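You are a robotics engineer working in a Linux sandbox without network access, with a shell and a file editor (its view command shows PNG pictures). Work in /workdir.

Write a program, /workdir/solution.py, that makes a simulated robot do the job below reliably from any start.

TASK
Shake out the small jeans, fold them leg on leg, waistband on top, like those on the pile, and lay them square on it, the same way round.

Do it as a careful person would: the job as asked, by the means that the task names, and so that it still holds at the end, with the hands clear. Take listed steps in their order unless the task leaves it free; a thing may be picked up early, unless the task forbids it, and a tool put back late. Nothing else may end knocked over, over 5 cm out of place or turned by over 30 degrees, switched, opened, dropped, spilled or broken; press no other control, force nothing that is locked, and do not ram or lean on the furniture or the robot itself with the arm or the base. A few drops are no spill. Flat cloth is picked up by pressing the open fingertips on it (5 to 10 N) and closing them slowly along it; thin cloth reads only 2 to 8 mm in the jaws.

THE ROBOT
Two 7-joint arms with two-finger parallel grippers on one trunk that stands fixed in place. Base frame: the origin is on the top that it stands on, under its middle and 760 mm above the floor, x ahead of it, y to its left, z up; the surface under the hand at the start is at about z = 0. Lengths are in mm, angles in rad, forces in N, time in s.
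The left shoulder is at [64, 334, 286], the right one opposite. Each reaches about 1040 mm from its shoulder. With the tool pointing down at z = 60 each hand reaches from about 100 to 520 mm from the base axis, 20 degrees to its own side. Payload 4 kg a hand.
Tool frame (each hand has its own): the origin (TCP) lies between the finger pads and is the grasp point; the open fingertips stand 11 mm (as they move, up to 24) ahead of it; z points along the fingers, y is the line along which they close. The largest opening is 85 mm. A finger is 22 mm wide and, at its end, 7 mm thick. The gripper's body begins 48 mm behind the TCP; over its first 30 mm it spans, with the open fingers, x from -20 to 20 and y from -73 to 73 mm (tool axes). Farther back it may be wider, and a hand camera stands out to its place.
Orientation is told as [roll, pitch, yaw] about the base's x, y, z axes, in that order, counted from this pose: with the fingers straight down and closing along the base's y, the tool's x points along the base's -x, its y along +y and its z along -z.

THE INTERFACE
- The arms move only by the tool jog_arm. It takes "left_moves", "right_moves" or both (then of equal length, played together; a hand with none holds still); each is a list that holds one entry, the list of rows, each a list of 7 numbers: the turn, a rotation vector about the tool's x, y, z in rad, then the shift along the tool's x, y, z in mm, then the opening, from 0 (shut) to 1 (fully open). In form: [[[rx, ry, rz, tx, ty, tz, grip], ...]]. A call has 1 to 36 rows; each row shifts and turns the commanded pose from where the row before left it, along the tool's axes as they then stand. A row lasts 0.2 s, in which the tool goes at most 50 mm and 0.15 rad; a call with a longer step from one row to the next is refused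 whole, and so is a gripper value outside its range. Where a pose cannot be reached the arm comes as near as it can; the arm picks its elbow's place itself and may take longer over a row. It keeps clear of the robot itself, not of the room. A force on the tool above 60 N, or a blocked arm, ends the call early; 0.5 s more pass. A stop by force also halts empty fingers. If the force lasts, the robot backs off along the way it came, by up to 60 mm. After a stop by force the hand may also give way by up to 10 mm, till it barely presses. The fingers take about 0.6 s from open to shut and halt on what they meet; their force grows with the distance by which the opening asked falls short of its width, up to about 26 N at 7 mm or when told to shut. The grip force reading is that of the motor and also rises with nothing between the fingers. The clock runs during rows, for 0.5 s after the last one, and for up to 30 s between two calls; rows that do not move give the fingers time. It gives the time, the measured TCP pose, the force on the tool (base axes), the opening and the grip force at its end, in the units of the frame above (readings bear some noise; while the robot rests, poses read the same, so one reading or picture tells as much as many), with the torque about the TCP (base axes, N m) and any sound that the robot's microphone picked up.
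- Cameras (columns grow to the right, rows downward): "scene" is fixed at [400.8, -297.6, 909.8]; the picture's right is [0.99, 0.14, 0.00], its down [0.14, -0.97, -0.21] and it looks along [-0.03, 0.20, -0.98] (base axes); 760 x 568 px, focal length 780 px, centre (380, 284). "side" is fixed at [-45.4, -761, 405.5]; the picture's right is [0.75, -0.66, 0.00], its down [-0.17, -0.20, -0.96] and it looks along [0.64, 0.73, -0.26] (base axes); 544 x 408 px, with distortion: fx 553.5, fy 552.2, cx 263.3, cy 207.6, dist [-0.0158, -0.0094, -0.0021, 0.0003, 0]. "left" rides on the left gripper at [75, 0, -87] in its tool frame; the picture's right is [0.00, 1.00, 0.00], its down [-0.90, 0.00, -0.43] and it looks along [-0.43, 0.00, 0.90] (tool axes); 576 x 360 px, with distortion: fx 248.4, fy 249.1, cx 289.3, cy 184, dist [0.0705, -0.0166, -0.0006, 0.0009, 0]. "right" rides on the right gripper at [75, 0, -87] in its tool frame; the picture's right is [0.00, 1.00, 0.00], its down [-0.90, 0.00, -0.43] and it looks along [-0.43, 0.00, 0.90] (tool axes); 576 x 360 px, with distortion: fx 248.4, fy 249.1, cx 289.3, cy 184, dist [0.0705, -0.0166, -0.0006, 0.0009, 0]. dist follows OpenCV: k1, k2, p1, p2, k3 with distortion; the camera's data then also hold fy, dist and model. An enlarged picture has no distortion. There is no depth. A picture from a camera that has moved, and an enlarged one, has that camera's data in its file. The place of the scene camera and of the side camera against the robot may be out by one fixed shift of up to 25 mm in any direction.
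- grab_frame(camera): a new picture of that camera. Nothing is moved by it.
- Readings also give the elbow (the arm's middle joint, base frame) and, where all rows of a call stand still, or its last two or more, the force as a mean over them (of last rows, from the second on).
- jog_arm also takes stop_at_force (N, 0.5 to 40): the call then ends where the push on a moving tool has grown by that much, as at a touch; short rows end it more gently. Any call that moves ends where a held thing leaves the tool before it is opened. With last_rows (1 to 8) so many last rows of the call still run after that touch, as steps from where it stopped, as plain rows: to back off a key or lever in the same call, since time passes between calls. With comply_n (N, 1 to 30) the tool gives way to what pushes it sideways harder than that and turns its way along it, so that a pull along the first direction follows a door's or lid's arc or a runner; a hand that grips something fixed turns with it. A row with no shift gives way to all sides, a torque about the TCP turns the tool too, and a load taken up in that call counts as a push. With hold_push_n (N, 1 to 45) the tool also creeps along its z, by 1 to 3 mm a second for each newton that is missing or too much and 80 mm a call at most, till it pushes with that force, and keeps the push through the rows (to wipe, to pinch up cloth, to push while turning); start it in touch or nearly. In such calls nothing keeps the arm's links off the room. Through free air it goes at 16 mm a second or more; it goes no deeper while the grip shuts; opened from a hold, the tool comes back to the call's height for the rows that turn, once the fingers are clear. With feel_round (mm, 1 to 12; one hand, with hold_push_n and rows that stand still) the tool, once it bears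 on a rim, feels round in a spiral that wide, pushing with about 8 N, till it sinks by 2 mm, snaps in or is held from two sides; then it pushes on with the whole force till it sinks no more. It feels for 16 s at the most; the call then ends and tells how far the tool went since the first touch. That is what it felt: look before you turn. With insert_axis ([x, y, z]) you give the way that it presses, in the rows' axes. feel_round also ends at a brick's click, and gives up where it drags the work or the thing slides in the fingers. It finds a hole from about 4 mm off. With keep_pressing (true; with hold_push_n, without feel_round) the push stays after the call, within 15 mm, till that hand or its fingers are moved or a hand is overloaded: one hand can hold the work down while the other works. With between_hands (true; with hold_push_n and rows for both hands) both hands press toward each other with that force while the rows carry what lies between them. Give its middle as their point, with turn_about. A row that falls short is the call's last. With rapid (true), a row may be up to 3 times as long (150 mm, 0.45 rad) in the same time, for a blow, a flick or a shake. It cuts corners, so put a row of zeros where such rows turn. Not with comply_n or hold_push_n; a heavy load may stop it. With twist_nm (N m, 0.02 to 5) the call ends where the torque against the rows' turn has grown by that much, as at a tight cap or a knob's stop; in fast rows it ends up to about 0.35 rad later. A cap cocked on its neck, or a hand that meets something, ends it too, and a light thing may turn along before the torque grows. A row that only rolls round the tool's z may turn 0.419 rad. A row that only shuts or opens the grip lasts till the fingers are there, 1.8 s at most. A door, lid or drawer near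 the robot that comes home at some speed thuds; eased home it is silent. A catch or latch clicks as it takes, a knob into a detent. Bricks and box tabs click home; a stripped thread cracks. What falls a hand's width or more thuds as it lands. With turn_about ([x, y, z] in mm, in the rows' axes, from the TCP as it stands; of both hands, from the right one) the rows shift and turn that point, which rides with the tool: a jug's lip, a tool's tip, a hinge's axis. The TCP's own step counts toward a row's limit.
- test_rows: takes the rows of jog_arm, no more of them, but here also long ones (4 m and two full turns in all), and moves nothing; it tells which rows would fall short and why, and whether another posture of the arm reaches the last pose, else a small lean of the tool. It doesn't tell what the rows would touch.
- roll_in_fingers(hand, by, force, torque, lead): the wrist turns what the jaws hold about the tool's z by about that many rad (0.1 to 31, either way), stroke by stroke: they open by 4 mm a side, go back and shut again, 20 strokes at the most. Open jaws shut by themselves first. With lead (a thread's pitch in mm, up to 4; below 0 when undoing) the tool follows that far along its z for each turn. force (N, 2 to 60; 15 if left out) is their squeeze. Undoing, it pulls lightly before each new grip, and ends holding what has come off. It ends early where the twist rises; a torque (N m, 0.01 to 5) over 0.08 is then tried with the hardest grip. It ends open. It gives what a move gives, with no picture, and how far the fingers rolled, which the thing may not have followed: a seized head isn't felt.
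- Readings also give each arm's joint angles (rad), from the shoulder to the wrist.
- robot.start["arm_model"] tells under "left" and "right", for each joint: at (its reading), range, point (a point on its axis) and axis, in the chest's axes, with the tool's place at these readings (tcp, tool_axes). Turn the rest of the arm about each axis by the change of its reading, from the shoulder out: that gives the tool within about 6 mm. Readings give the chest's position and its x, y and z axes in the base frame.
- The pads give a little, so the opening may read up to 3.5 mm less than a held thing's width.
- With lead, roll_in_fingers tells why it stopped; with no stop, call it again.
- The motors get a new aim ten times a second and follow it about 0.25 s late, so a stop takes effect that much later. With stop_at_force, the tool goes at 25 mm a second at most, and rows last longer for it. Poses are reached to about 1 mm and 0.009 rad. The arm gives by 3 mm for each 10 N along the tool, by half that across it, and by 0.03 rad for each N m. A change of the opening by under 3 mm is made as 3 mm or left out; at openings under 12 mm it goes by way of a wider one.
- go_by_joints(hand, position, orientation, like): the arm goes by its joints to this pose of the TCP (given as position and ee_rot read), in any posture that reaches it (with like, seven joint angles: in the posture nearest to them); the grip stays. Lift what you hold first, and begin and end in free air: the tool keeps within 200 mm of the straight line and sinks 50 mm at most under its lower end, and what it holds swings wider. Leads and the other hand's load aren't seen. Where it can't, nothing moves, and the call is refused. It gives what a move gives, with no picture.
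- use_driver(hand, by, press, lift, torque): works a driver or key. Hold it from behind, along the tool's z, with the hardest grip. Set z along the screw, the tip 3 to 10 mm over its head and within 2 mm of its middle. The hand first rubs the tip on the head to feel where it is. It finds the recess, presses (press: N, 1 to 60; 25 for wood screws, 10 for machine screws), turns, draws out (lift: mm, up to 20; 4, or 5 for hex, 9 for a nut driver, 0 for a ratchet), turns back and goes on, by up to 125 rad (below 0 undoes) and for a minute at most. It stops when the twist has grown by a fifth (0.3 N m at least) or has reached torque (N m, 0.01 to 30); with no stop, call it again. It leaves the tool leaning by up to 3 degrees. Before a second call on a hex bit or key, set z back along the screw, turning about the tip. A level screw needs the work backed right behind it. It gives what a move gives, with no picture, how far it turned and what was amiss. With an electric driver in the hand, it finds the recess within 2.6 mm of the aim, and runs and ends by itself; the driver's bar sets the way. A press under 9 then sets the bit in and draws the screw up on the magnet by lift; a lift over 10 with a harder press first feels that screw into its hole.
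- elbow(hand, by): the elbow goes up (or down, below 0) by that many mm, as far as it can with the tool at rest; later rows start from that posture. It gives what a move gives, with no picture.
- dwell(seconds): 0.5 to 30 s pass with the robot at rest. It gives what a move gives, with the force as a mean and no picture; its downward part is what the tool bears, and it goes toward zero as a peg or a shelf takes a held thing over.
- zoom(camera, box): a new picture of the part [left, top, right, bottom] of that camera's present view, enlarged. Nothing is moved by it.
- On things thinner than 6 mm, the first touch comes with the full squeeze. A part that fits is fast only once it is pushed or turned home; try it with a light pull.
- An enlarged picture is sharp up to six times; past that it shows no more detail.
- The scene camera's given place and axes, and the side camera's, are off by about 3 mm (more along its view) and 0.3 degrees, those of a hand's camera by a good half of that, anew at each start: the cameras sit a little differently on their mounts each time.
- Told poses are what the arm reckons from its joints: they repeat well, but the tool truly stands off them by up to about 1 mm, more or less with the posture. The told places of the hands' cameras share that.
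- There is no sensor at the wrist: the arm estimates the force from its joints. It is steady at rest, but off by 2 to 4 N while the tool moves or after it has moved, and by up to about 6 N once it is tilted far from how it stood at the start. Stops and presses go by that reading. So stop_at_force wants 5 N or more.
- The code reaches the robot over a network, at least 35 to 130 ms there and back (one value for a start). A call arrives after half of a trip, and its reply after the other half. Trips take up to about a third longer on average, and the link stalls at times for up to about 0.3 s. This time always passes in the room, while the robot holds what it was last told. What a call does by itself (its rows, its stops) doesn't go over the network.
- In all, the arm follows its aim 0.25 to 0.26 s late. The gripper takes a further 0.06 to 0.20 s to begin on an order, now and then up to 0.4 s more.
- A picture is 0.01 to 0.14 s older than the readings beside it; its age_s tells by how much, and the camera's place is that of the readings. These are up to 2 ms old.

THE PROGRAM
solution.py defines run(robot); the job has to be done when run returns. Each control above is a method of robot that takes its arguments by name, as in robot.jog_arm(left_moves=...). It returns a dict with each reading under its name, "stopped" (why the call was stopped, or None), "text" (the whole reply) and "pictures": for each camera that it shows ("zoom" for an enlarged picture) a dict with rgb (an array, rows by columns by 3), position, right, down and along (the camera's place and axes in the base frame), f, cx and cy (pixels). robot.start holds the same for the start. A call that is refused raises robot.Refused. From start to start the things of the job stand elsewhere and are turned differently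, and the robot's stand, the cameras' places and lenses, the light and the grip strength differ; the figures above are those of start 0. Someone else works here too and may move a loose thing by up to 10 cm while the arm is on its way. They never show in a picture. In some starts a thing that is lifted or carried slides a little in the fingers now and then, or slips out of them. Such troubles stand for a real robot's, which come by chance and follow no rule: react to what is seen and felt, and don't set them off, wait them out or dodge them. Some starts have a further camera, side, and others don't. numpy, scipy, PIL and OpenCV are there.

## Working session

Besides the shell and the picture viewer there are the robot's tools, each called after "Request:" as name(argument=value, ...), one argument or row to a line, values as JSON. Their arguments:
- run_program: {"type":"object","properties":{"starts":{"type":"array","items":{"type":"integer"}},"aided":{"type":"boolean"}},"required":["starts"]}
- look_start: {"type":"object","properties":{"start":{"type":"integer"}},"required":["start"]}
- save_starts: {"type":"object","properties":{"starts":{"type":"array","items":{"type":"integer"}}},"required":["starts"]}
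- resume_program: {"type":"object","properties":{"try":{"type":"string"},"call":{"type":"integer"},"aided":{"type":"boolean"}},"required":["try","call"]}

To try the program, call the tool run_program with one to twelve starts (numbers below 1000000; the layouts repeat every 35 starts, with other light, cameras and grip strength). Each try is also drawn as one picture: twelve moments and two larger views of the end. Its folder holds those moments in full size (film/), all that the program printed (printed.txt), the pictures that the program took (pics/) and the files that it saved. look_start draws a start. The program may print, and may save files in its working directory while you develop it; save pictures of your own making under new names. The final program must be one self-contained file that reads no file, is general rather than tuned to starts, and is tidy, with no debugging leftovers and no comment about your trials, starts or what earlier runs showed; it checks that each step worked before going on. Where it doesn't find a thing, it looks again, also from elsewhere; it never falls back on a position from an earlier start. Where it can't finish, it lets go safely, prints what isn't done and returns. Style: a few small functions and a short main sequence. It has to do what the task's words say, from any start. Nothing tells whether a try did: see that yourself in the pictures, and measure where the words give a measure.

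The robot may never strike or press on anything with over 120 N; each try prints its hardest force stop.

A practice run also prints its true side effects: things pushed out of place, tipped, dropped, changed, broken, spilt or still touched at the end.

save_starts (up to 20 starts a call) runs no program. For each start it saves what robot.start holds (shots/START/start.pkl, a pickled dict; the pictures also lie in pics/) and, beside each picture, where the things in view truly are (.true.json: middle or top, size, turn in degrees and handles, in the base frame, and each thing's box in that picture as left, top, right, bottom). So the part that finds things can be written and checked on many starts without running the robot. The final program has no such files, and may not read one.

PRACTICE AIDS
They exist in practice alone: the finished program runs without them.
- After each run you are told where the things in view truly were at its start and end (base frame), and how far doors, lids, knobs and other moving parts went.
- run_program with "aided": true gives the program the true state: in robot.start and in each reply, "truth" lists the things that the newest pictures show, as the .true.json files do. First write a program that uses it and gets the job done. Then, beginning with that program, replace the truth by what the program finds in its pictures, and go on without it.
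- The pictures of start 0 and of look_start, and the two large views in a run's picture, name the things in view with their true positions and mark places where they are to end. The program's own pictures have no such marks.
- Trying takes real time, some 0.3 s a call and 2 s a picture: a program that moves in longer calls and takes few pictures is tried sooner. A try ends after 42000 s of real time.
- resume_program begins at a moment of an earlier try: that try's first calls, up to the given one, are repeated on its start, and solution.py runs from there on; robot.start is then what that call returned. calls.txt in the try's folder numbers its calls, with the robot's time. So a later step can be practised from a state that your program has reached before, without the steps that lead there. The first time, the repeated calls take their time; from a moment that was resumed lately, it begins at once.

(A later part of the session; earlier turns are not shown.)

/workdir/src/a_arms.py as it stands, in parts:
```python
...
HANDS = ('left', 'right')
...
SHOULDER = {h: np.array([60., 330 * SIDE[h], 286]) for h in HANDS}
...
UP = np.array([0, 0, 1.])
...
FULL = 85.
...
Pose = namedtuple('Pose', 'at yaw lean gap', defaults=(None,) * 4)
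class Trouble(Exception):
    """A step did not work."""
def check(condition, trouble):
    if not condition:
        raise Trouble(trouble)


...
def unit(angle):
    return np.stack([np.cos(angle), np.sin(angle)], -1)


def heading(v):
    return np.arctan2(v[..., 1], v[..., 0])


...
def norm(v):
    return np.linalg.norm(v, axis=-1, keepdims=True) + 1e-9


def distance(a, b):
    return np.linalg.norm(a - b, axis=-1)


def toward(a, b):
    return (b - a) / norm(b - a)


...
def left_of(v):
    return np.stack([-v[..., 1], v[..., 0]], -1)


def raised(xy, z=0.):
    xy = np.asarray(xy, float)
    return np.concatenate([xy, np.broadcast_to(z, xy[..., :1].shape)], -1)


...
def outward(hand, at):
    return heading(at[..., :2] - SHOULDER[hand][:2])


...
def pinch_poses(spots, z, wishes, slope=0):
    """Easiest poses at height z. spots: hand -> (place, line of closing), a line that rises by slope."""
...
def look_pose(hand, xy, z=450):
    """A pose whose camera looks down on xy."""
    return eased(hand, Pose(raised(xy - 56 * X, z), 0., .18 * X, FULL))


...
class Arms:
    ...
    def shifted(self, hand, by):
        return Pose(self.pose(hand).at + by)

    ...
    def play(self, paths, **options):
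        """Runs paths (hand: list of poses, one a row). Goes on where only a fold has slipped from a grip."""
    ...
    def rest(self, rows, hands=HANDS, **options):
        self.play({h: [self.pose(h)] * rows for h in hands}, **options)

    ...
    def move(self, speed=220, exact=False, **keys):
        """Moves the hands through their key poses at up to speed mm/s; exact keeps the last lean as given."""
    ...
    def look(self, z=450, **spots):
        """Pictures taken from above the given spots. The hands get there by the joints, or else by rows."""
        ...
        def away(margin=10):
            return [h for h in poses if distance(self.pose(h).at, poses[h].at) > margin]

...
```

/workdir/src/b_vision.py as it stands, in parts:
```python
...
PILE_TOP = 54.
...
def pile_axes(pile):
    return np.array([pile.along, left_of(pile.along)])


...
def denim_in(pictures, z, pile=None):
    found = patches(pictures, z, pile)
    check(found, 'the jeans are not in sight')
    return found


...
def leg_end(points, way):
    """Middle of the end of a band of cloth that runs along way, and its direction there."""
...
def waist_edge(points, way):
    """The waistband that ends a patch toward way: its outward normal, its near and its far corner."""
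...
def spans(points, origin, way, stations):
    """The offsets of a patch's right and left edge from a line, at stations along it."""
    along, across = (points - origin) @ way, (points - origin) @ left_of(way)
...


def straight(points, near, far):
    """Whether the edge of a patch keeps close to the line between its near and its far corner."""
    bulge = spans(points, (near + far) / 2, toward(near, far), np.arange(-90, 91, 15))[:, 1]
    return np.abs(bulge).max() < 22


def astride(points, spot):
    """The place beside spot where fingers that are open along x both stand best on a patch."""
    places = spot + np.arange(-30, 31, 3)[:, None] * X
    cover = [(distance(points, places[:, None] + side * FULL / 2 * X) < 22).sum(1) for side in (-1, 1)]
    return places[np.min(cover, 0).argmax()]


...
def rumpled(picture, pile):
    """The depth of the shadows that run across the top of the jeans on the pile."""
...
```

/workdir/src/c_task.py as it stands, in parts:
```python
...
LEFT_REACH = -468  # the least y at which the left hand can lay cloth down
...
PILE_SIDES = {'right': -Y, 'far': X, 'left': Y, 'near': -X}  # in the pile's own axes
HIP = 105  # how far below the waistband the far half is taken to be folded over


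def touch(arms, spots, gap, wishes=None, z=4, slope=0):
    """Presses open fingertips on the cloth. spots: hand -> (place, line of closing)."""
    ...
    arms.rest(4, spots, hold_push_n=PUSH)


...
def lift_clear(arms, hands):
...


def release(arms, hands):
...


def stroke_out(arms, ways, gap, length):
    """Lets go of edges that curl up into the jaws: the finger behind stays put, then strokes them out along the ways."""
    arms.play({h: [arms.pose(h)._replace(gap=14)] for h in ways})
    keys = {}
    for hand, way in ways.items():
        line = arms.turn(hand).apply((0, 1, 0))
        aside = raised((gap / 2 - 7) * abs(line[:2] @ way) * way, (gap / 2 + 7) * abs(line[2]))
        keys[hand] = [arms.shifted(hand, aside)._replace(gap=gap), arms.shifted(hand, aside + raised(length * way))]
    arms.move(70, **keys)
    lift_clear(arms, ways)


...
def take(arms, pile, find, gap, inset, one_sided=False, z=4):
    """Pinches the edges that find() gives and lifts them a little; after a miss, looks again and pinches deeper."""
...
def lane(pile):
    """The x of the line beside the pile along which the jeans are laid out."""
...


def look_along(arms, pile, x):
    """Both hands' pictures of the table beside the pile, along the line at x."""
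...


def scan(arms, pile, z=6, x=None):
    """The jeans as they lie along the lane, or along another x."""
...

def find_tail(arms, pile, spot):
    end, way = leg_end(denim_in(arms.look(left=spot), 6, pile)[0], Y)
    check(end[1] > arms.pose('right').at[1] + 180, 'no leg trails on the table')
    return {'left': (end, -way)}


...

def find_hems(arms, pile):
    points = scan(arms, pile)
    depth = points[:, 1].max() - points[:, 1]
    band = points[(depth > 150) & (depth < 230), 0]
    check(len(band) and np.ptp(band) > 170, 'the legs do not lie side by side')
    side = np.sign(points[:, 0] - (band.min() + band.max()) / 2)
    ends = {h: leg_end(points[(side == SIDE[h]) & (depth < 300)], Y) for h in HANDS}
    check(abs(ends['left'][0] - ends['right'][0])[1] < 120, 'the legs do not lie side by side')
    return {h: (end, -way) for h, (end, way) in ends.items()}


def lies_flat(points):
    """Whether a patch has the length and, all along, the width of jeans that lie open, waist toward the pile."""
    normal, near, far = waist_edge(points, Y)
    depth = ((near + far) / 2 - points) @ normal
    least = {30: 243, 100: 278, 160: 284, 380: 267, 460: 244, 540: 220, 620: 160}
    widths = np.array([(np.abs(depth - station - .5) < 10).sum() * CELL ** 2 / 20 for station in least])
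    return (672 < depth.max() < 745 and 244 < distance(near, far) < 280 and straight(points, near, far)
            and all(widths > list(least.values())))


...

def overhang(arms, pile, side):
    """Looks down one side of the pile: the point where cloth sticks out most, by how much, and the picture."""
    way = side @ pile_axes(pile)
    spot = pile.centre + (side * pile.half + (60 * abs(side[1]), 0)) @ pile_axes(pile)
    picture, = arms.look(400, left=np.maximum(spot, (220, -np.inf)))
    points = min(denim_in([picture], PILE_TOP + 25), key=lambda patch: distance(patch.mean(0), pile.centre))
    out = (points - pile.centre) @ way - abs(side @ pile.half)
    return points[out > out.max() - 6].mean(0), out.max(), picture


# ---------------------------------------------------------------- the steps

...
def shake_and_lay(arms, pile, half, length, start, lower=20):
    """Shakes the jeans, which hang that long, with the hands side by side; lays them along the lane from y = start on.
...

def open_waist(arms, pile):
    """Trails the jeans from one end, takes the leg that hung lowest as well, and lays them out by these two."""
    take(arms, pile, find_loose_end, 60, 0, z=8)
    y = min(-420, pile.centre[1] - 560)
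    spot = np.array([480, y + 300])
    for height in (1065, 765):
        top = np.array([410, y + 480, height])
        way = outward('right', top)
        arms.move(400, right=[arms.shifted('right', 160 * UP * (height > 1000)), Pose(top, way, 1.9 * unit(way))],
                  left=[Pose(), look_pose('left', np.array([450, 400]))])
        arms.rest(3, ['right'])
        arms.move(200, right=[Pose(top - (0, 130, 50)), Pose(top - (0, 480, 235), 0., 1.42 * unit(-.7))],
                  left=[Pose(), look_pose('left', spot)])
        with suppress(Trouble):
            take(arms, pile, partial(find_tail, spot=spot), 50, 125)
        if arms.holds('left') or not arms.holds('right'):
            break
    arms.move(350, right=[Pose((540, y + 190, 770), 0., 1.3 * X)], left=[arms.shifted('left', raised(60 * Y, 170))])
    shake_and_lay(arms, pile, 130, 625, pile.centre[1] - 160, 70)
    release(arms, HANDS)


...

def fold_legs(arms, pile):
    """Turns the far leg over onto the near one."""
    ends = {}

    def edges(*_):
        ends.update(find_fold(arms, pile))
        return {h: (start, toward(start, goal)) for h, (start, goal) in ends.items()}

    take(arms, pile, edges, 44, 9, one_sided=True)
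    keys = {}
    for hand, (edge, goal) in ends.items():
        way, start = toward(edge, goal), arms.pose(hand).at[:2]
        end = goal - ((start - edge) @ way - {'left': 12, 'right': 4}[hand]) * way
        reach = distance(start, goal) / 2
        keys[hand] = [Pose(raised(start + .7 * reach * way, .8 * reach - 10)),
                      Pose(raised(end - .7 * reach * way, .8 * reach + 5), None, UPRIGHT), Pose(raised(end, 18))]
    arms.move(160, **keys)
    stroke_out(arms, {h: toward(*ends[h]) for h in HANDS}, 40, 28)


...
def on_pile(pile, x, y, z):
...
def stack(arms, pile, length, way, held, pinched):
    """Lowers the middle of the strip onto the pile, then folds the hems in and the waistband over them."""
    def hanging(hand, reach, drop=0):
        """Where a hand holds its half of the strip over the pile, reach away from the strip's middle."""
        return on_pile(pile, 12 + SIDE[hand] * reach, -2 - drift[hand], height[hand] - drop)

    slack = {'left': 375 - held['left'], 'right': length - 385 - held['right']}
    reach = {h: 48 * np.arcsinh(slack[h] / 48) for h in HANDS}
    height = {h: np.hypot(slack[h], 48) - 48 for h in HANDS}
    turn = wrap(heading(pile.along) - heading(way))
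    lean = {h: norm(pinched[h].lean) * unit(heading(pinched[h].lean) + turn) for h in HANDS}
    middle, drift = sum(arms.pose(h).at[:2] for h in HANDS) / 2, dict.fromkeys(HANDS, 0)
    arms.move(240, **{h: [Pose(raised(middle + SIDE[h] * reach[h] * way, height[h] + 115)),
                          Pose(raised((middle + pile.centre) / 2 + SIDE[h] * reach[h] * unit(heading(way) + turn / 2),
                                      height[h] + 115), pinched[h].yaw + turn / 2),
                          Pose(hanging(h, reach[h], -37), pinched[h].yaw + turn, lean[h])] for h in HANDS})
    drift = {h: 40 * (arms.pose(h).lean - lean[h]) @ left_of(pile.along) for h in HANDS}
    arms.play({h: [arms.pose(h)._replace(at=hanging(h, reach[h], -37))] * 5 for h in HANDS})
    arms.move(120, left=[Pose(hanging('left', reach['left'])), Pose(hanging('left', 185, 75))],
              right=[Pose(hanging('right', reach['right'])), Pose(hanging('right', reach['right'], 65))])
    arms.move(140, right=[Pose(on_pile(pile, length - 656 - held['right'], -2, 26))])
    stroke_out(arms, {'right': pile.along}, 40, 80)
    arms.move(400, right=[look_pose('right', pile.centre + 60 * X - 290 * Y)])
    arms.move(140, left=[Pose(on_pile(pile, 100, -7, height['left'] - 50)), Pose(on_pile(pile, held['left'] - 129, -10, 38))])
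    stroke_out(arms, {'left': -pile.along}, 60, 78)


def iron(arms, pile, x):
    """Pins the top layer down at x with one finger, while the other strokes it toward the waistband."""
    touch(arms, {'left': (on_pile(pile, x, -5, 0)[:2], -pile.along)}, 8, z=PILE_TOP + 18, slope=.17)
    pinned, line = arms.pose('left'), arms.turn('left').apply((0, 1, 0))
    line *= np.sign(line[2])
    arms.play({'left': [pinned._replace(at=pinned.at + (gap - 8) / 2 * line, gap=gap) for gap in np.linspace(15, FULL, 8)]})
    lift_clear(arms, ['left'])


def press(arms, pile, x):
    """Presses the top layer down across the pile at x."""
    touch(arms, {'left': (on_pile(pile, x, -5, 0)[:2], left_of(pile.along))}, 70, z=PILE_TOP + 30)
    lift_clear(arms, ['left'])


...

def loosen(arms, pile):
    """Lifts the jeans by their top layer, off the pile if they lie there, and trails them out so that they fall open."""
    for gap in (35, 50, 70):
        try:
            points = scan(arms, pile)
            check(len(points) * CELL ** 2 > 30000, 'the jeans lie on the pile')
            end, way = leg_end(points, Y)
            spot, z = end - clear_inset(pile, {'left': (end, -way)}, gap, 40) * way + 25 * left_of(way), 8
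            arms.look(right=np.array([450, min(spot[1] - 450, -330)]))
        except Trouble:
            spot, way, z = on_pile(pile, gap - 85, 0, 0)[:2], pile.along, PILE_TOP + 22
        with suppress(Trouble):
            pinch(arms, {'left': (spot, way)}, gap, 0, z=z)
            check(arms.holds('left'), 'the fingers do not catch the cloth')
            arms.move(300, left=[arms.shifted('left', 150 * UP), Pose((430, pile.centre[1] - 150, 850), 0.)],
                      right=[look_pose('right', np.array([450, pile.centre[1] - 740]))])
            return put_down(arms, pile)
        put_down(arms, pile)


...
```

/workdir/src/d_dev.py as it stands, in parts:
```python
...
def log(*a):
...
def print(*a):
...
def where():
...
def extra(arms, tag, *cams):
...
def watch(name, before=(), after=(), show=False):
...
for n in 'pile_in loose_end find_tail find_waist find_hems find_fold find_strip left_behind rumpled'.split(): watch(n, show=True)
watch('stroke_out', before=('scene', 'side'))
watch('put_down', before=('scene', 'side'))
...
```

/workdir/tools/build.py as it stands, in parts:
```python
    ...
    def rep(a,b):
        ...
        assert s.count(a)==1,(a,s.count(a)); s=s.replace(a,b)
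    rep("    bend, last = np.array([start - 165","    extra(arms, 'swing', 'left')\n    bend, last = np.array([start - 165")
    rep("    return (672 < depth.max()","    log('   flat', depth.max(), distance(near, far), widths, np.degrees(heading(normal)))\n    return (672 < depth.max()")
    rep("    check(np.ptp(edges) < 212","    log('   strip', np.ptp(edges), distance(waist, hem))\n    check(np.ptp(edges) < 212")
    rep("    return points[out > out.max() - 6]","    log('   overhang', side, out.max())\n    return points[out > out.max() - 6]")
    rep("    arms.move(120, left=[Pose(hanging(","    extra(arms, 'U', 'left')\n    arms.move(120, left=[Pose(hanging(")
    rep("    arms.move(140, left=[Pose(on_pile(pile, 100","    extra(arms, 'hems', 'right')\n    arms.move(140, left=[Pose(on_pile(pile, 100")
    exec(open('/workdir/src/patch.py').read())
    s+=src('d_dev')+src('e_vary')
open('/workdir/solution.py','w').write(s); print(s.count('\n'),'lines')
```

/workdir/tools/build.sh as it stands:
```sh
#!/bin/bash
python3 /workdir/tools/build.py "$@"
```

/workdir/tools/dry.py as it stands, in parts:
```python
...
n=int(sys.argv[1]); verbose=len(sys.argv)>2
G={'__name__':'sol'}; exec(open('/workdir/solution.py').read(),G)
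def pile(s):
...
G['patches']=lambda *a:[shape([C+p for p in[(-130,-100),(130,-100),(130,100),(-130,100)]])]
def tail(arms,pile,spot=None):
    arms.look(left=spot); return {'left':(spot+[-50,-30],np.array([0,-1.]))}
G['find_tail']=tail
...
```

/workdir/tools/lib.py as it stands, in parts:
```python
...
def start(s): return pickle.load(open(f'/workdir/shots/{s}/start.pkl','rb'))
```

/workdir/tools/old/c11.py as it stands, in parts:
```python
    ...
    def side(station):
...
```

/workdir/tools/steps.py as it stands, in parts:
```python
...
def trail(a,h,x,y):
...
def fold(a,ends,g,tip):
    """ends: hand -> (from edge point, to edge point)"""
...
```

View /workdir/viz/a.png

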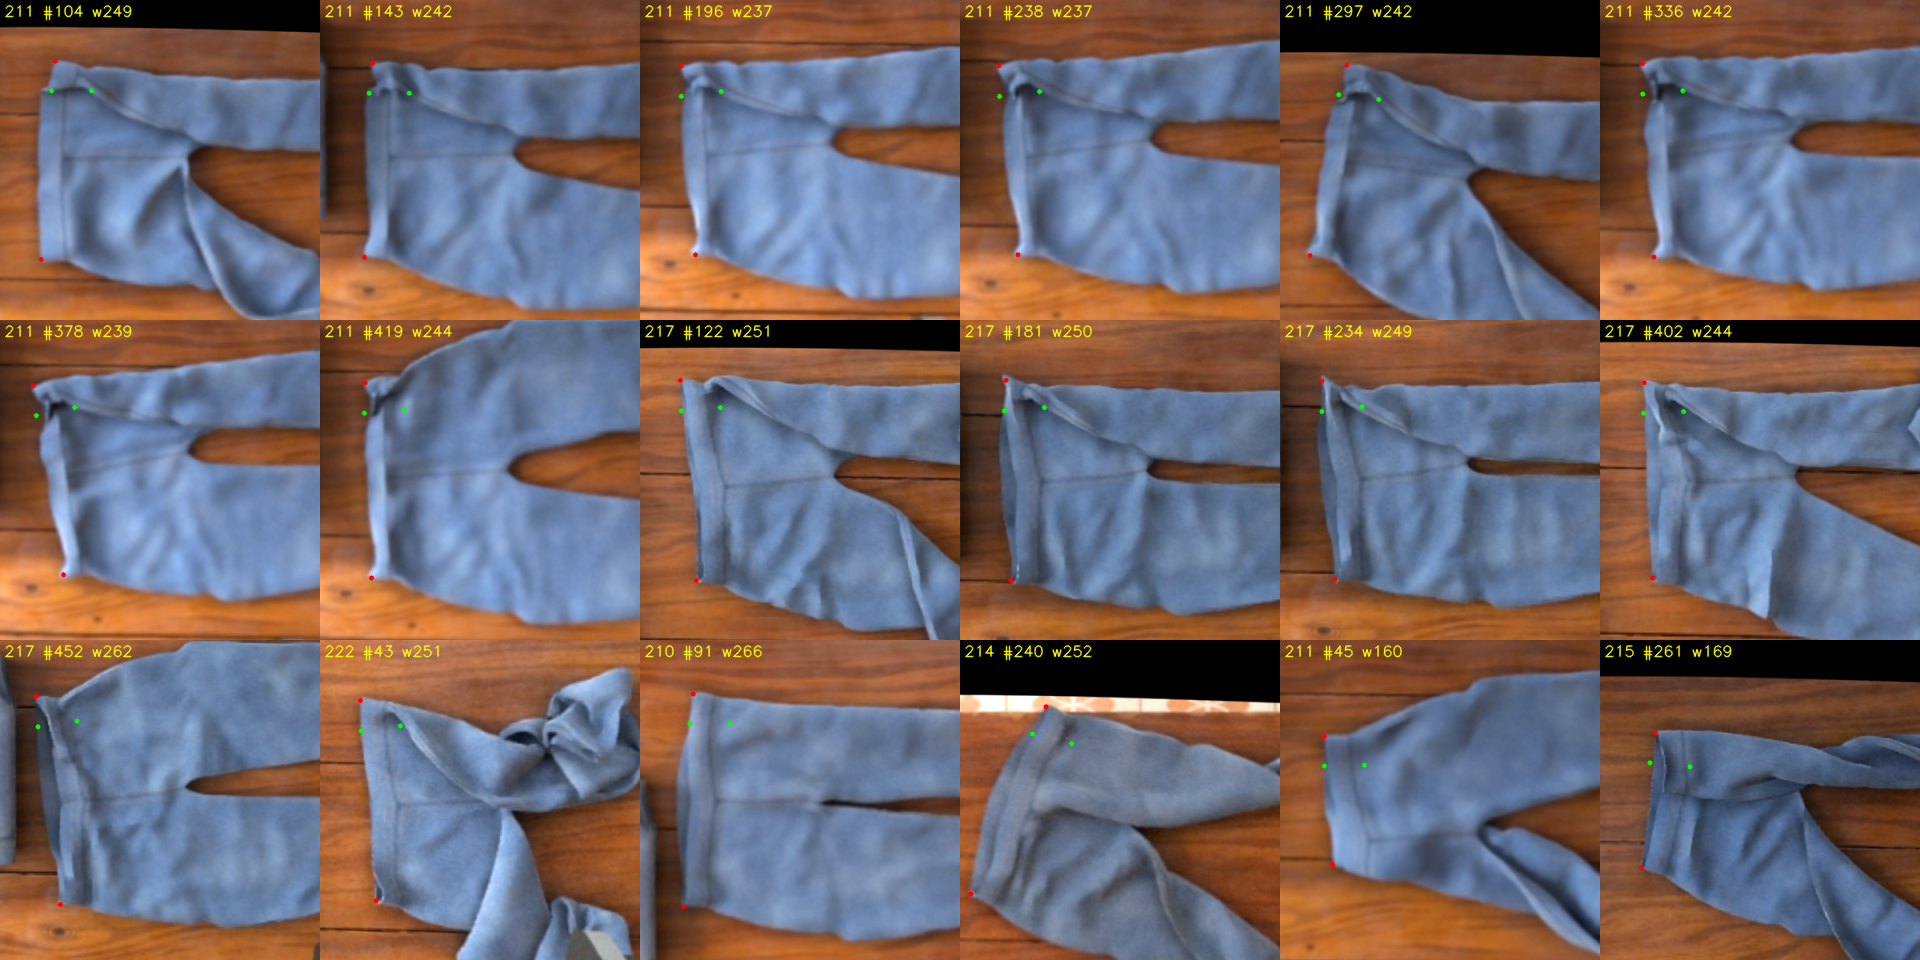

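```bash
cd /workdir && cp src/c_task.py tools/old/c19.py && cp src/b_vision.py tools/old/b19.py && cp src/a_arms.py tools/old/a19.py && python3 - <<'E'
def edit(p,pairs):
    s=open(p).read()
    for a,b in pairs:
        if isinstance(a,tuple):
            i=s.index(a[0]); j=s.index(a[1],i); s=s[:i]+b+s[j:]
        else:
            assert s.count(a)==1,(a,s.count(a)); s=s.replace(a,b)
    open(p,'w').write(s)
edit('src/b_vision.py',[
(("def straight(","def astride("),'''def bulge(points, near, far):
    """How far the edge of a patch strays from the line between its near and its far corner."""
    return np.abs(spans(points, (near + far) / 2, toward(near, far), np.arange(-90, 91, 15))[:, 1]).max()


def waist_open(points):
    """Whether a patch ends, toward the pile, in an edge as long and as straight as the waistband."""
    _, near, far = waist_edge(points, Y)
    return 220 < distance(near, far) < 278 and bulge(points, near, far) < 32


'''),
('''    """The place beside spot where fingers that are open along x both stand best on a patch."""
    places = spot + np.arange(-30, 31, 3)[:, None] * X
    cover = [(distance(points, places[:, None] + side * FULL / 2 * X) < 22).sum(1) for side in (-1, 1)]
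    return places[np.min(cover, 0).argmax()]''',
'''    """The place beside spot where fingers that are open along x both stand best on a patch."""
    places = spot + np.arange(-30, 31, 3)[:, None] * X
    cover = [(distance(points, places[:, None] + side * FULL / 2 * X) < 22).sum(1) for side in (-1, 1)]
    return places[(np.min(cover, 0) - distance(places, spot)).argmax()]'''),
])
edit('src/c_task.py',[
("HIP = 105  # how far below the waistband the far half is taken to be folded over\n",
 "HIP = 105  # how far below the waistband the far half is taken to be folded over\n"
 "WAIST_PART = 358  # the length of jeans from the waistband to what lies on the middle of the pile\n"
 "WAIST_X = -112  # where the waistband is to end, along the pile\n"),
("def stroke_out(arms, ways, gap, length):","def stroke_out(arms, ways, gap, length, rise=0):"),
("aside + raised(length * way))]","aside + raised(length * way, rise))]"),
(("def find_tail(","def find_hems("),'''def find_far_leg(arms, pile):
    points = scan(arms, pile)
    corner = points[np.argmax(points @ (X / 2 - Y))]
    return {'right': (points[distance(points, corner) < 110].mean(0), Y)}


def find_tail(arms, pile):
    """The end of the leg that trails behind the right hand."""
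    y = arms.pose('right').at[1]
    end, way = leg_end(denim_in(arms.look(left=np.array([480, y + 300])), 6, pile)[0], Y)
    check(end[1] > y + 180, 'no leg trails on the table')
    return {'left': (end, -way)}


def find_waist(arms, pile, again):
    """Where to pinch the waistband: by its corners; when it is taken again, clear of a hip that lies turned over."""
    points = scan(arms, pile)
    check(waist_open(points), 'the waistband does not lie open')
    normal, near, far = waist_edge(points, Y)
    hips = spans(points, (near + far) / 2, -normal, [130])[0] * (-1, 1) - distance(near, far) / 2
    inward = np.where(hips == hips.min(), 62, 28) if again and hips.min() < 12 else (38, 38)
    across = toward(near, far)
    return {'right': (near + inward[0] * across, -normal), 'left': (far - inward[1] * across, -normal)}


'''),
("244 < distance(near, far) < 280 and straight(points, near, far)","244 < distance(near, far) < 280 and bulge(points, near, far) < 22"),
(("def overhang(","# ---------------------------------------------------------------- the steps"),'''def overhang(arms, pile, side):
    """Looks down one side of the pile: how far cloth sticks out, the points that stick out most, and the picture."""
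    spot = pile.centre + (side * pile.half + (60 * abs(side[1]), 0)) @ pile_axes(pile)
    picture, = arms.look(400, left=np.maximum(spot, (220, -np.inf)))
    points = min(denim_in([picture], PILE_TOP + 25), key=lambda patch: distance(patch.mean(0), pile.centre))
    out = (points - pile.centre) @ (side @ pile_axes(pile)) - abs(side @ pile.half)
    return out.max(), points[out > out.max() - 10], picture


'''),
(("def open_waist(","def fold_legs("),'''def trail(arms, pile, height):
    """Hangs the jeans from the right hand and lowers them on the move, till the lowest leg trails on the table."""
    y = min(-420, pile.centre[1] - 560)
    for z in (height, 765):
        top = np.array([410, y + 480, z])
        way = outward('right', top)
        arms.move(400, right=[arms.shifted('right', 160 * UP * (z == height)), Pose(top, way, 1.9 * unit(way))],
                  left=[Pose(), look_pose('left', np.array([450, 400]))])
        arms.rest(3, ['right'])
        arms.move(200, right=[Pose(top - (0, 130, 50)), Pose(top - (0, 480, 235), 0., 1.42 * unit(-.7))],
                  left=[Pose(), look_pose('left', np.array([480, y + 300]))])
        with suppress(Trouble):
            return find_tail(arms, pile)
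    raise Trouble('no leg trails on the table')


def open_waist(arms, pile):
    """Takes one end of the jeans, then the leg that hangs lowest as well, and lays them out by these two.

    While the waistband does not fall open, begins again with that leg, which is held higher up and so hangs less long.
    """
    for find, less in [(find_loose_end, 0)] + [(find_far_leg, 50)] * 2:
        take(arms, pile, find, 60, 0, z=8)
        trail(arms, pile, 1065 - 2 * less)
        take(arms, pile, find_tail, 50, 125)
        arms.move(350, right=[Pose((540, arms.pose('right').at[1] + 190, 770 - less), 0., 1.3 * X)],
                  left=[arms.shifted('left', raised(60 * Y, 170))])
        shake_and_lay(arms, pile, 130, 625 - less, pile.centre[1] - 160, 70 - less)
        release(arms, HANDS)
        with suppress(Trouble):
            if waist_open(scan(arms, pile)):
                return
        print('Trailing again: the waistband does not lie open')
    raise Trouble('the waistband does not fall open')


def shortfall(pile, slight):
    """By how much the left hand fails to lay the whole jeans beside the pile; 0 if that is slight."""
    short = LEFT_REACH + 830 - pile.centre[1]
    return short if short > slight else 0


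def draw_on(arms, pile, inset, length):
    """Presses the open fingers on the end of the jeans and slides them off the pile and away from it."""
    cloth = np.vstack(denim_in(look_along(arms, pile, lane(pile)), 6))
    touch(arms, {'right': (astride(cloth, np.array([lane(pile), LEFT_REACH + inset])), X)}, FULL)
    now = arms.pose('right')
    steps = np.linspace(0, length, int(length / 20) + 2)[1:]
    arms.play({'right': [now._replace(at=now.at - (0, y, 0)) for y in steps]}, hold_push_n=10)
    lift_clear(arms, ['right'])


def lay_by_waist(arms, pile, again):
    """Lays the jeans out with the hems beside the pile. One hand draws them on where two cannot reach."""
    take(arms, pile, partial(find_waist, again=again), 50, 23)
    short, apart = shortfall(pile, 60), distance(*(arms.pose(h).at for h in HANDS))
    shake_and_lay(arms, pile, apart / 2 - 2, 660, pile.centre[1] - 155 + short)
    release(arms, HANDS)
    if short:
        draw_on(arms, pile, 50, short + 45)


def lay_by_hems(arms, pile):
    """Lays the jeans out likewise with the waistband beside the pile."""
    take(arms, pile, find_hems, 44, 9, one_sided=True)
    short = shortfall(pile, 30)
    shake_and_lay(arms, pile, 75 if short else 105, 690, pile.centre[1] - 125 + short)
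    stroke_out(arms, {h: -Y for h in HANDS}, 40, 30)
    if short:
        draw_on(arms, pile, 22, short + 10)


def shake_out(arms, pile):
    """Shakes the jeans by the waistband, which untwists the legs, then by the hems, until they lie flat."""
    for again in (False, True, True):
        lay_by_waist(arms, pile, again)
        lay_by_hems(arms, pile)
        if lies_flat(scan(arms, pile)):
            return
        print('Shaking again: the jeans do not lie flat')
    raise Trouble('the jeans do not come to lie flat')


'''),
("slack = {'left': 375 - held['left'], 'right': length - 385 - held['right']}","slack = {'left': WAIST_PART - held['left'], 'right': length - WAIST_PART - 10 - held['right']}"),
("length - 656 - held['right']","length - WAIST_PART - 281 - held['right']"),
(("    arms.move(140, left=[Pose(on_pile(pile, 100","def iron("),'''    end = on_pile(pile, WAIST_X + held['left'], -10, 38)
    arms.move(140, left=[Pose(on_pile(pile, 100, -7, height['left'] - 45)), Pose(end)])
    room = distance(end[:2], SHOULDER['left'][:2]) - 135
    finish(arms, stroke_out, {'left': -pile.along}, 60, np.clip(room, 40, 78), 10)


def finish(arms, touch_up, *details):
    """Gives the jeans on the pile a finishing touch. One that is cut short does no harm: the hand just comes away."""
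    try:
        touch_up(arms, *details)
    except Trouble as trouble:
        print('A finishing touch was cut short:', trouble)
        arms.move(240, left=[arms.shifted('left', (25, 0, 120))._replace(gap=FULL)])


'''),
(("def press(","def loosen("),'''def press(arms, pile, x, by=0):
    """Presses the top layer down across the pile at x, and slides it by so much toward its fold."""
    touch(arms, {'left': (on_pile(pile, x, -5, 0)[:2], left_of(pile.along))}, 70, z=PILE_TOP + 30)
    if by:
        now = arms.pose('left')
        arms.play({'left': [now._replace(at=now.at + raised(step * pile.along))
                            for step in np.linspace(0, by, int(by / 6) + 2)[1:]]}, hold_push_n=5)
    lift_clear(arms, ['left'])


def nudge(arms, pile, side, out, points):
    """Pushes the points that stick out back over one side of the pile, with the flanks of the fingers."""
    way = side @ pile_axes(pile)
    aside = (points - pile.centre) @ left_of(way)
    edge = pile.centre + (abs(side @ pile.half) + 11) * way + (aside.min() + aside.max()) / 2 * left_of(way)
    pose = pinch_poses({'left': (edge + (out + 16) * way, left_of(way))}, PILE_TOP, {'left': -.1 * way})['left']
    check(norm(pose.lean) < .45, 'the hand does not reach that side of the pile')
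    arms.move(480, True, left=[pose._replace(at=raised(pose.at, PILE_TOP + 110), gap=np.clip(np.ptp(aside) - 40, 14, FULL))])
    arms.move(240, True, left=[Pose(raised(pose.at, PILE_TOP + 8))])
    arms.move(50, True, left=[Pose(raised(edge, PILE_TOP + 8))])
    arms.move(240, left=[arms.shifted('left', raised(25 * way)), arms.shifted('left', raised(25 * way, 110))])


def tidy(arms, pile):
    """Strokes the waistband flat and pushes in what sticks out, until the jeans lie smooth and square."""
    for touch_up, x in ((iron, 137), (iron, 92), (press, 24)):
        finish(arms, touch_up, pile, WAIST_X + x)
    for rounds_left in range(4, -1, -1):
        seen = {name: overhang(arms, pile, side) for name, side in PILE_SIDES.items()}
        worst = max(seen, key=lambda name: seen[name][0])
        out, points, _ = seen[worst]
        square = out < (15 if rounds_left else 19)
        if square and rumpled(seen['right'][2], pile) < .5:
            return
        check(rounds_left and out < 75, 'the jeans do not lie smooth and square')
        if square:
            finish(arms, iron, pile, -10)
        elif worst == 'near' and rounds_left != 2:
            finish(arms, press, pile, -70, out)
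        else:
            finish(arms, nudge, pile, PILE_SIDES[worst], out, points)


'''),
])
E
python3 - <<'E'
import re
s=open('/workdir/tools/build.py').read()
i=s.index('    rep("    bend, last'); j=s.index("    exec(open")
s=s[:i]+'''    rep("    return (672 < depth.max()","    log('   flat', depth.max(), distance(near, far), widths, np.degrees(heading(normal)))\\n    return (672 < depth.max()")
    rep("    check(np.ptp(edges) < 212","    log('   strip', np.ptp(edges), distance(waist, hem))\\n    check(np.ptp(edges) < 212")
    rep("    return out.max(), points[","    log('   overhang', side, out.max())\\n    return out.max(), points[")
'''+s[j:]
open('/workdir/tools/build.py','w').write(s)
s=open('/workdir/tools/dry.py').read()
s=s.replace("def tail(arms,pile,spot=None):\n    arms.look(left=spot);","def tail(arms,pile):\n    spot=np.array([480,arms.pose('right').at[1]+300]); arms.look(left=spot);")
open('/workdir/tools/dry.py','w').write(s)
E
grep -n "straight(" src/*.py
```

```text
(no output)
```

```bash
cd /workdir && cat > src/e_vary.py <<'E'

BATCH, REAL_CAP, MODE, ROUNDS = 'b20', 1e9, 'full', []
def loosen(arms, pile): raise TimeUp
def vary(v): return {}
_find_pile = find_pile
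def find_pile(arms, spots):
    global MODE, WAIST_X, WAIST_PART
    pile = _find_pile(arms, spots)
    near = lambda *ps: any(distance(pile.centre, np.array(p)) < 20 for p in ps)
    if near((475, 114), (475, 414), (325, 464)): MODE = 'retry'
    if near((275, 414), (375, 364)): MODE, WAIST_X = 'long', -140
    log('mode', MODE); return pile
_trail = trail
def trail(arms, pile, height):
    if arms.now['time_s'] > 345: raise TimeUp
    _trail(arms, pile, height)
_lay_by_waist = lay_by_waist
def lay_by_waist(arms, pile, again):
    if arms.now['time_s'] > (360 if MODE == 'retry' else 260): raise TimeUp
    _lay_by_waist(arms, pile, again or MODE == 'retry')
def opened(points):
    ROUNDS.append(waist_open(points)); log('   opened', ROUNDS)
    return ROUNDS[-1] and (MODE != 'retry' or len(ROUNDS) > 2)
_fold_legs = fold_legs
def fold_legs(arms, pile):
    if MODE == 'retry': raise TimeUp
    _fold_legs(arms, pile)
_finish = finish
def finish(arms, touch_up, *details):
    if 'stack' in where(): extra(arms, 'placed', 'right')
    _finish(arms, touch_up, *details)
    extra(arms, 'after ' + re.sub(r'\s+', '', str([d for d in details if np.isscalar(d)])), 'right')
_tidy = tidy
def tidy(arms, pile):
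    _tidy(arms, pile); print('tidy ok')
    if MODE == 'full':
        finish(arms, press, pile, -70, 16)
        for side in (X, -X): overhang(arms, pile, side)
for n in 'find_far_leg astride'.split(): watch(n, show=True)
E
cat > src/patch.py <<'E'
rep("            if waist_open(scan(arms, pile)):","            if opened(scan(arms, pile)):")
rep("[(find_far_leg, 50)] * 2","[(find_far_leg, 50)] * 3")
rep("finish(arms, touch_up, pile, WAIST_X + x)","finish(arms, touch_up, pile, -112 + x)")
rep("    end = on_pile(pile, WAIST_X","    extra(arms, 'hems', 'right')\n    end = on_pile(pile, WAIST_X")
E
sed -i "s/^watch('stroke_out', before=('scene', 'side'))//" src/d_dev.py
tools/build.sh; for L in 4 12 7 21 3 5 30 1 8 23 0 25; do python3 tools/dry.py $L 2>&1 | grep -v sway | tail -9; done
```

```text
1208 lines
==== 4 [275. 364.]
>>> tidy ok
>>> Done: the jeans lie folded on the pile.
[(210.9, 'left', 5, 3), (210.9, 'left', 6, 14), (210.9, 'left', 7, 25)] 243 3
   elbow left wall gap 300.0 at 231.0
   elbow right wall gap 336.0 at 36.0 wardrobe 243.0 at 31.0
==== 12 [425.  64.]
>>> tidy ok
>>> Done: the jeans lie folded on the pile.
[(52.9, 'right', 0, 11), (52.9, 'right', 2, 6), (52.9, 'right', 4, 3)] 267 4
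   elbow left wall gap 235.0 at 36.0
   elbow right wall gap 181.0 at 53.0 wardrobe 313.0 at 182.0
==== 7 [425. 164.]
>>> tidy ok
>>> Done: the jeans lie folded on the pile.
[] 264 4
   elbow left wall gap 239.0 at 252.0
   elbow right wall gap 186.0 at 57.0 wardrobe 248.0 at 148.0
==== 21 [275. 314.]
>>> tidy ok
>>> Done: the jeans lie folded on the pile.
[(217.9, 'left', 6, 13), (217.9, 'left', 7, 24)] 250 3
   elbow left wall gap 298.0 at 238.0
   elbow right wall gap 322.0 at 57.0 wardrobe 275.0 at 138.0
==== 3 [275. 414.]
>>> tidy ok
>>> Done: the jeans lie folded on the pile.
[(210.7, 'left', 7, 5)] 231 3
   elbow left wall gap 391.0 at 36.0
   elbow right wall gap 334.0 at 36.0 wardrobe 191.0 at 31.0
==== 5 [375. 364.]
>>> tidy ok
>>> Done: the jeans lie folded on the pile.
[] 231 3
   elbow left wall gap 291.0 at 36.0
   elbow right wall gap 235.0 at 36.0 wardrobe 169.0 at 68.0
==== 30 [475. 114.]
>>> Trailing again: the waistband does not lie open
>>> Trailing again: the waistband does not lie open
>>> time up
[(103.2, 'right', 0, 6), (153.6, 'right', 0, 6)] 270 5
   elbow left wall gap 183.0 at 88.0
   elbow right wall gap 135.0 at 101.0 wardrobe 272.0 at 215.0
==== 1 [475. 414.]
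>>> Trailing again: the waistband does not lie open
>>> Trailing again: the waistband does not lie open
>>> time up
[] 246 4
   elbow left wall gap 189.0 at 83.0
   elbow right wall gap 126.0 at 110.0 wardrobe 41.0 at 68.0
==== 8 [325. 464.]
>>> Trailing again: the waistband does not lie open
>>> Trailing again: the waistband does not lie open
>>> time up
[] 247 4
   elbow left wall gap 337.0 at 83.0
   elbow right wall gap 279.0 at 59.0 wardrobe 123.0 at 31.0
==== 23 [225. 164.]
>>> tidy ok
>>> Done: the jeans lie folded on the pile.
[] 263 4
   elbow left wall gap 389.0 at 132.0
   elbow right wall gap 377.0 at 50.0 wardrobe 358.0 at 102.0
==== 0 [325. 164.]
>>> tidy ok
>>> Done: the jeans lie folded on the pile.
[] 264 5
   elbow left wall gap 341.0 at 36.0
   elbow right wall gap 297.0 at 199.0 wardrobe 159.0 at 68.0
==== 25 [475. 214.]
>>> tidy ok
>>> Done: the jeans lie folded on the pile.
[] 263 4
   elbow left wall gap 183.0 at 251.0
   elbow right wall gap 127.0 at 58.0 wardrobe 179.0 at 147.0
```

```bash
cd /workdir && python3 tools/dry.py 4 v q 2>&1 | grep -E "stack|tidy" | cut -c1-170 | sed 's/ r:.*//' | tail -32; python3 -c "
import sys; sys.path.insert(0,'tools')
from lib import *
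print(start(4)['arm_model']['left']['range'])"
```

```text
#116 [189.8/3] stack.stroke_out.lift_clear.move s5 l:[472,364,201] w7 L[-3,4] Y-90 q[0.1,0.4,0.2,1.7,-0.0,1.1,1.6]
#117 [192.1/3] stack.move s2 l:[472,364,201] w7 L[-3,4] Y-90 q[0.1,0.4,0.2,1.7,0.0,1.1,1.6]
#119 [194.9/3] stack.move s0 l:[255,354,92] w7 L[-8,3] Y-90 q[0.1,0.2,0.2,2.4,0.1,0.6,1.6]
#121 [195.6/3] stack.finish.finish.stroke_out s0 l:[255,354,92] w14.0 L[-8,3] Y-90 q[0.1,0.2,0.2,2.4,0.1,0.6,1.6]
#122 [197.6/3] stack.finish.finish.stroke_out.move s2 l:[169,354,102] w60.0 L[-24,0] Y-90 q[0.0,0.3,0.2,2.4,0.0,0.9,1.7]
#123 [198.5/3] stack.finish.finish.stroke_out.lift_clear.move s0 l:[167,354,210] w85.0 L[-25,0] Y-90 q[0.0,0.0,0.2,2.2,0.0,1.3,1.7]
#125 [201.5/3] tidy.tidy.finish.finish.iron.touch.move s0 l:[302,359,185] w8.0 L[-10,0] Y90 q[0.2,0.1,0.3,2.1,-0.0,1.0,-1.4]
#126 [202.6/3] tidy.tidy.finish.finish.iron.touch.move s0 l:[300,359,76] w8.0 L[-10,0] Y90 q[0.1,0.4,0.3,2.3,-0.1,0.7,-1.3]
#127 [204.0/3] tidy.tidy.finish.finish.iron.touch.rest s0 l:[300,359,76] w8.0 L[-10,0] Y90 q[0.1,0.4,0.3,2.3,-0.1,0.7,-1.3]
#128 [206.1/3] tidy.tidy.finish.finish.iron s0 l:[260,359,69] w85.0 L[-10,0] Y90 q[0.1,0.3,0.2,2.4,-0.1,0.6,-1.3]
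#129 [207.1/3] tidy.tidy.finish.finish.iron.lift_clear.move s0 l:[262,359,192] w85.0 L[-10,0] Y90 q[0.2,0.0,0.3,2.2,0.0,1.1,-1.5]
#131 [208.4/3] tidy.tidy.finish.finish.iron.touch.move s0 l:[257,359,185] w8.0 L[-10,0] Y90 q[0.1,0.0,0.3,2.3,0.0,1.0,-1.5]
#132 [209.6/3] tidy.tidy.finish.finish.iron.touch.move s0 l:[255,359,76] w8.0 L[-10,0] Y90 q[0.1,0.3,0.3,2.4,-0.1,0.6,-1.3]
#133 [210.9/3] tidy.tidy.finish.finish.iron.touch.rest s0 l:[255,359,76] w8.0 L[-10,0] Y90 q[0.1,0.3,0.3,2.4,-0.1,0.6,-1.3]
#134 [213.1/3] tidy.tidy.finish.finish.iron s0 l:[215,359,69] w85.0 L[-10,0] Y90 q[0.0,0.2,0.2,2.5,-0.0,0.5,-1.4]
#135 [214.0/3] tidy.tidy.finish.finish.iron.lift_clear.move s0 l:[217,359,192] w85.0 L[-10,0] Y90 q[0.1,-0.1,0.2,2.3,0.0,1.1,-1.5]
#137 [215.8/3] tidy.tidy.finish.finish.press.touch.move s0 l:[189,359,189] w70.0 L[-24,0] Y0 q[0.1,0.1,0.2,2.3,0.0,1.2,0.1]
#138 [216.7/3] tidy.tidy.finish.finish.press.touch.move s0 l:[187,359,91] w70.0 L[-24,0] Y0 q[0.1,0.4,0.2,2.4,-0.0,0.8,0.2]
#139 [218.1/3] tidy.tidy.finish.finish.press.touch.rest s0 l:[187,359,91] w70.0 L[-24,0] Y-0 q[0.1,0.4,0.2,2.4,-0.0,0.8,0.2]
#140 [219.0/3] tidy.tidy.finish.finish.press.lift_clear.move s0 l:[185,359,196] w85.0 L[-24,0] Y0 q[0.1,0.1,0.2,2.3,0.0,1.2,0.1]
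#142 [222.0/3] tidy.tidy.overhang.swing s0 l:[279,264,400] w85.0 L[10,0] Y-0 q[0.4,-0.3,0.0,1.8,0.1,1.5,-0.4]
#144 [225.0/3] tidy.tidy.overhang.swing s0 l:[351,364,400] w85.0 L[10,0] Y-0 q[-0.2,-0.2,-0.0,1.7,-0.0,1.4,0.2]
#146 [228.0/3] tidy.tidy.overhang.swing s0 l:[279,464,400] w85.0 L[10,0] Y-0 q[-0.7,-0.2,-0.0,1.8,-0.1,1.5,0.7]
#148 [231.0/3] tidy.tidy.overhang.swing s0 l:[164,364,400] w85.0 L[-1,-6] Y-0 q[-0.6,-0.4,-0.0,1.8,-0.1,1.8,0.5]
>>> tidy ok
#150 [232.2/3] tidy.finish.finish.press.touch.move s0 l:[207,359,189] w70.0 L[-21,0] Y-0 q[-0.5,0.1,-0.4,2.2,0.1,1.2,0.0]
#151 [233.1/3] tidy.finish.finish.press.touch.move s0 l:[205,359,90] w70.0 L[-21,0] Y-0 q[-0.4,0.4,-0.4,2.4,0.2,0.8,-0.1]
#152 [234.5/3] tidy.finish.finish.press.touch.rest s0 l:[205,359,90] w70.0 L[-21,0] Y-0 q[-0.4,0.4,-0.4,2.4,0.2,0.8,-0.1]
#153 [235.6/3] tidy.finish.finish.press s0 l:[221,359,90] w70.0 L[-21,0] Y-0 q[-0.4,0.4,-0.4,2.3,0.2,0.8,-0.1]
#154 [236.6/3] tidy.finish.finish.press.lift_clear.move s0 l:[219,359,195] w85.0 L[-21,0] Y0 q[-0.5,0.1,-0.4,2.2,0.1,1.2,0.0]
#156 [239.6/3] tidy.overhang.swing s0 l:[351,364,400] w85.0 L[10,0] Y-0 q[-0.2,-0.2,-0.0,1.7,-0.0,1.4,0.2]
#158 [242.6/3] tidy.overhang.swing s0 l:[164,364,400] w85.0 L[-1,-6] Y-0 q[-0.6,-0.4,-0.0,1.8,-0.1,1.8,0.5]
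[[-3.05433, 3.05433], [-2.19911, 2.19911], [-3.05433, 3.05433], [0.03491, 2.53073], [-3.05433, 3.05433], [-2.04204, 2.04204], [-3.05433, 3.05433]]
```

```bash
cd /workdir && rm -rf var && mkdir var && tools/build.sh
```

```text
1208 lines
```

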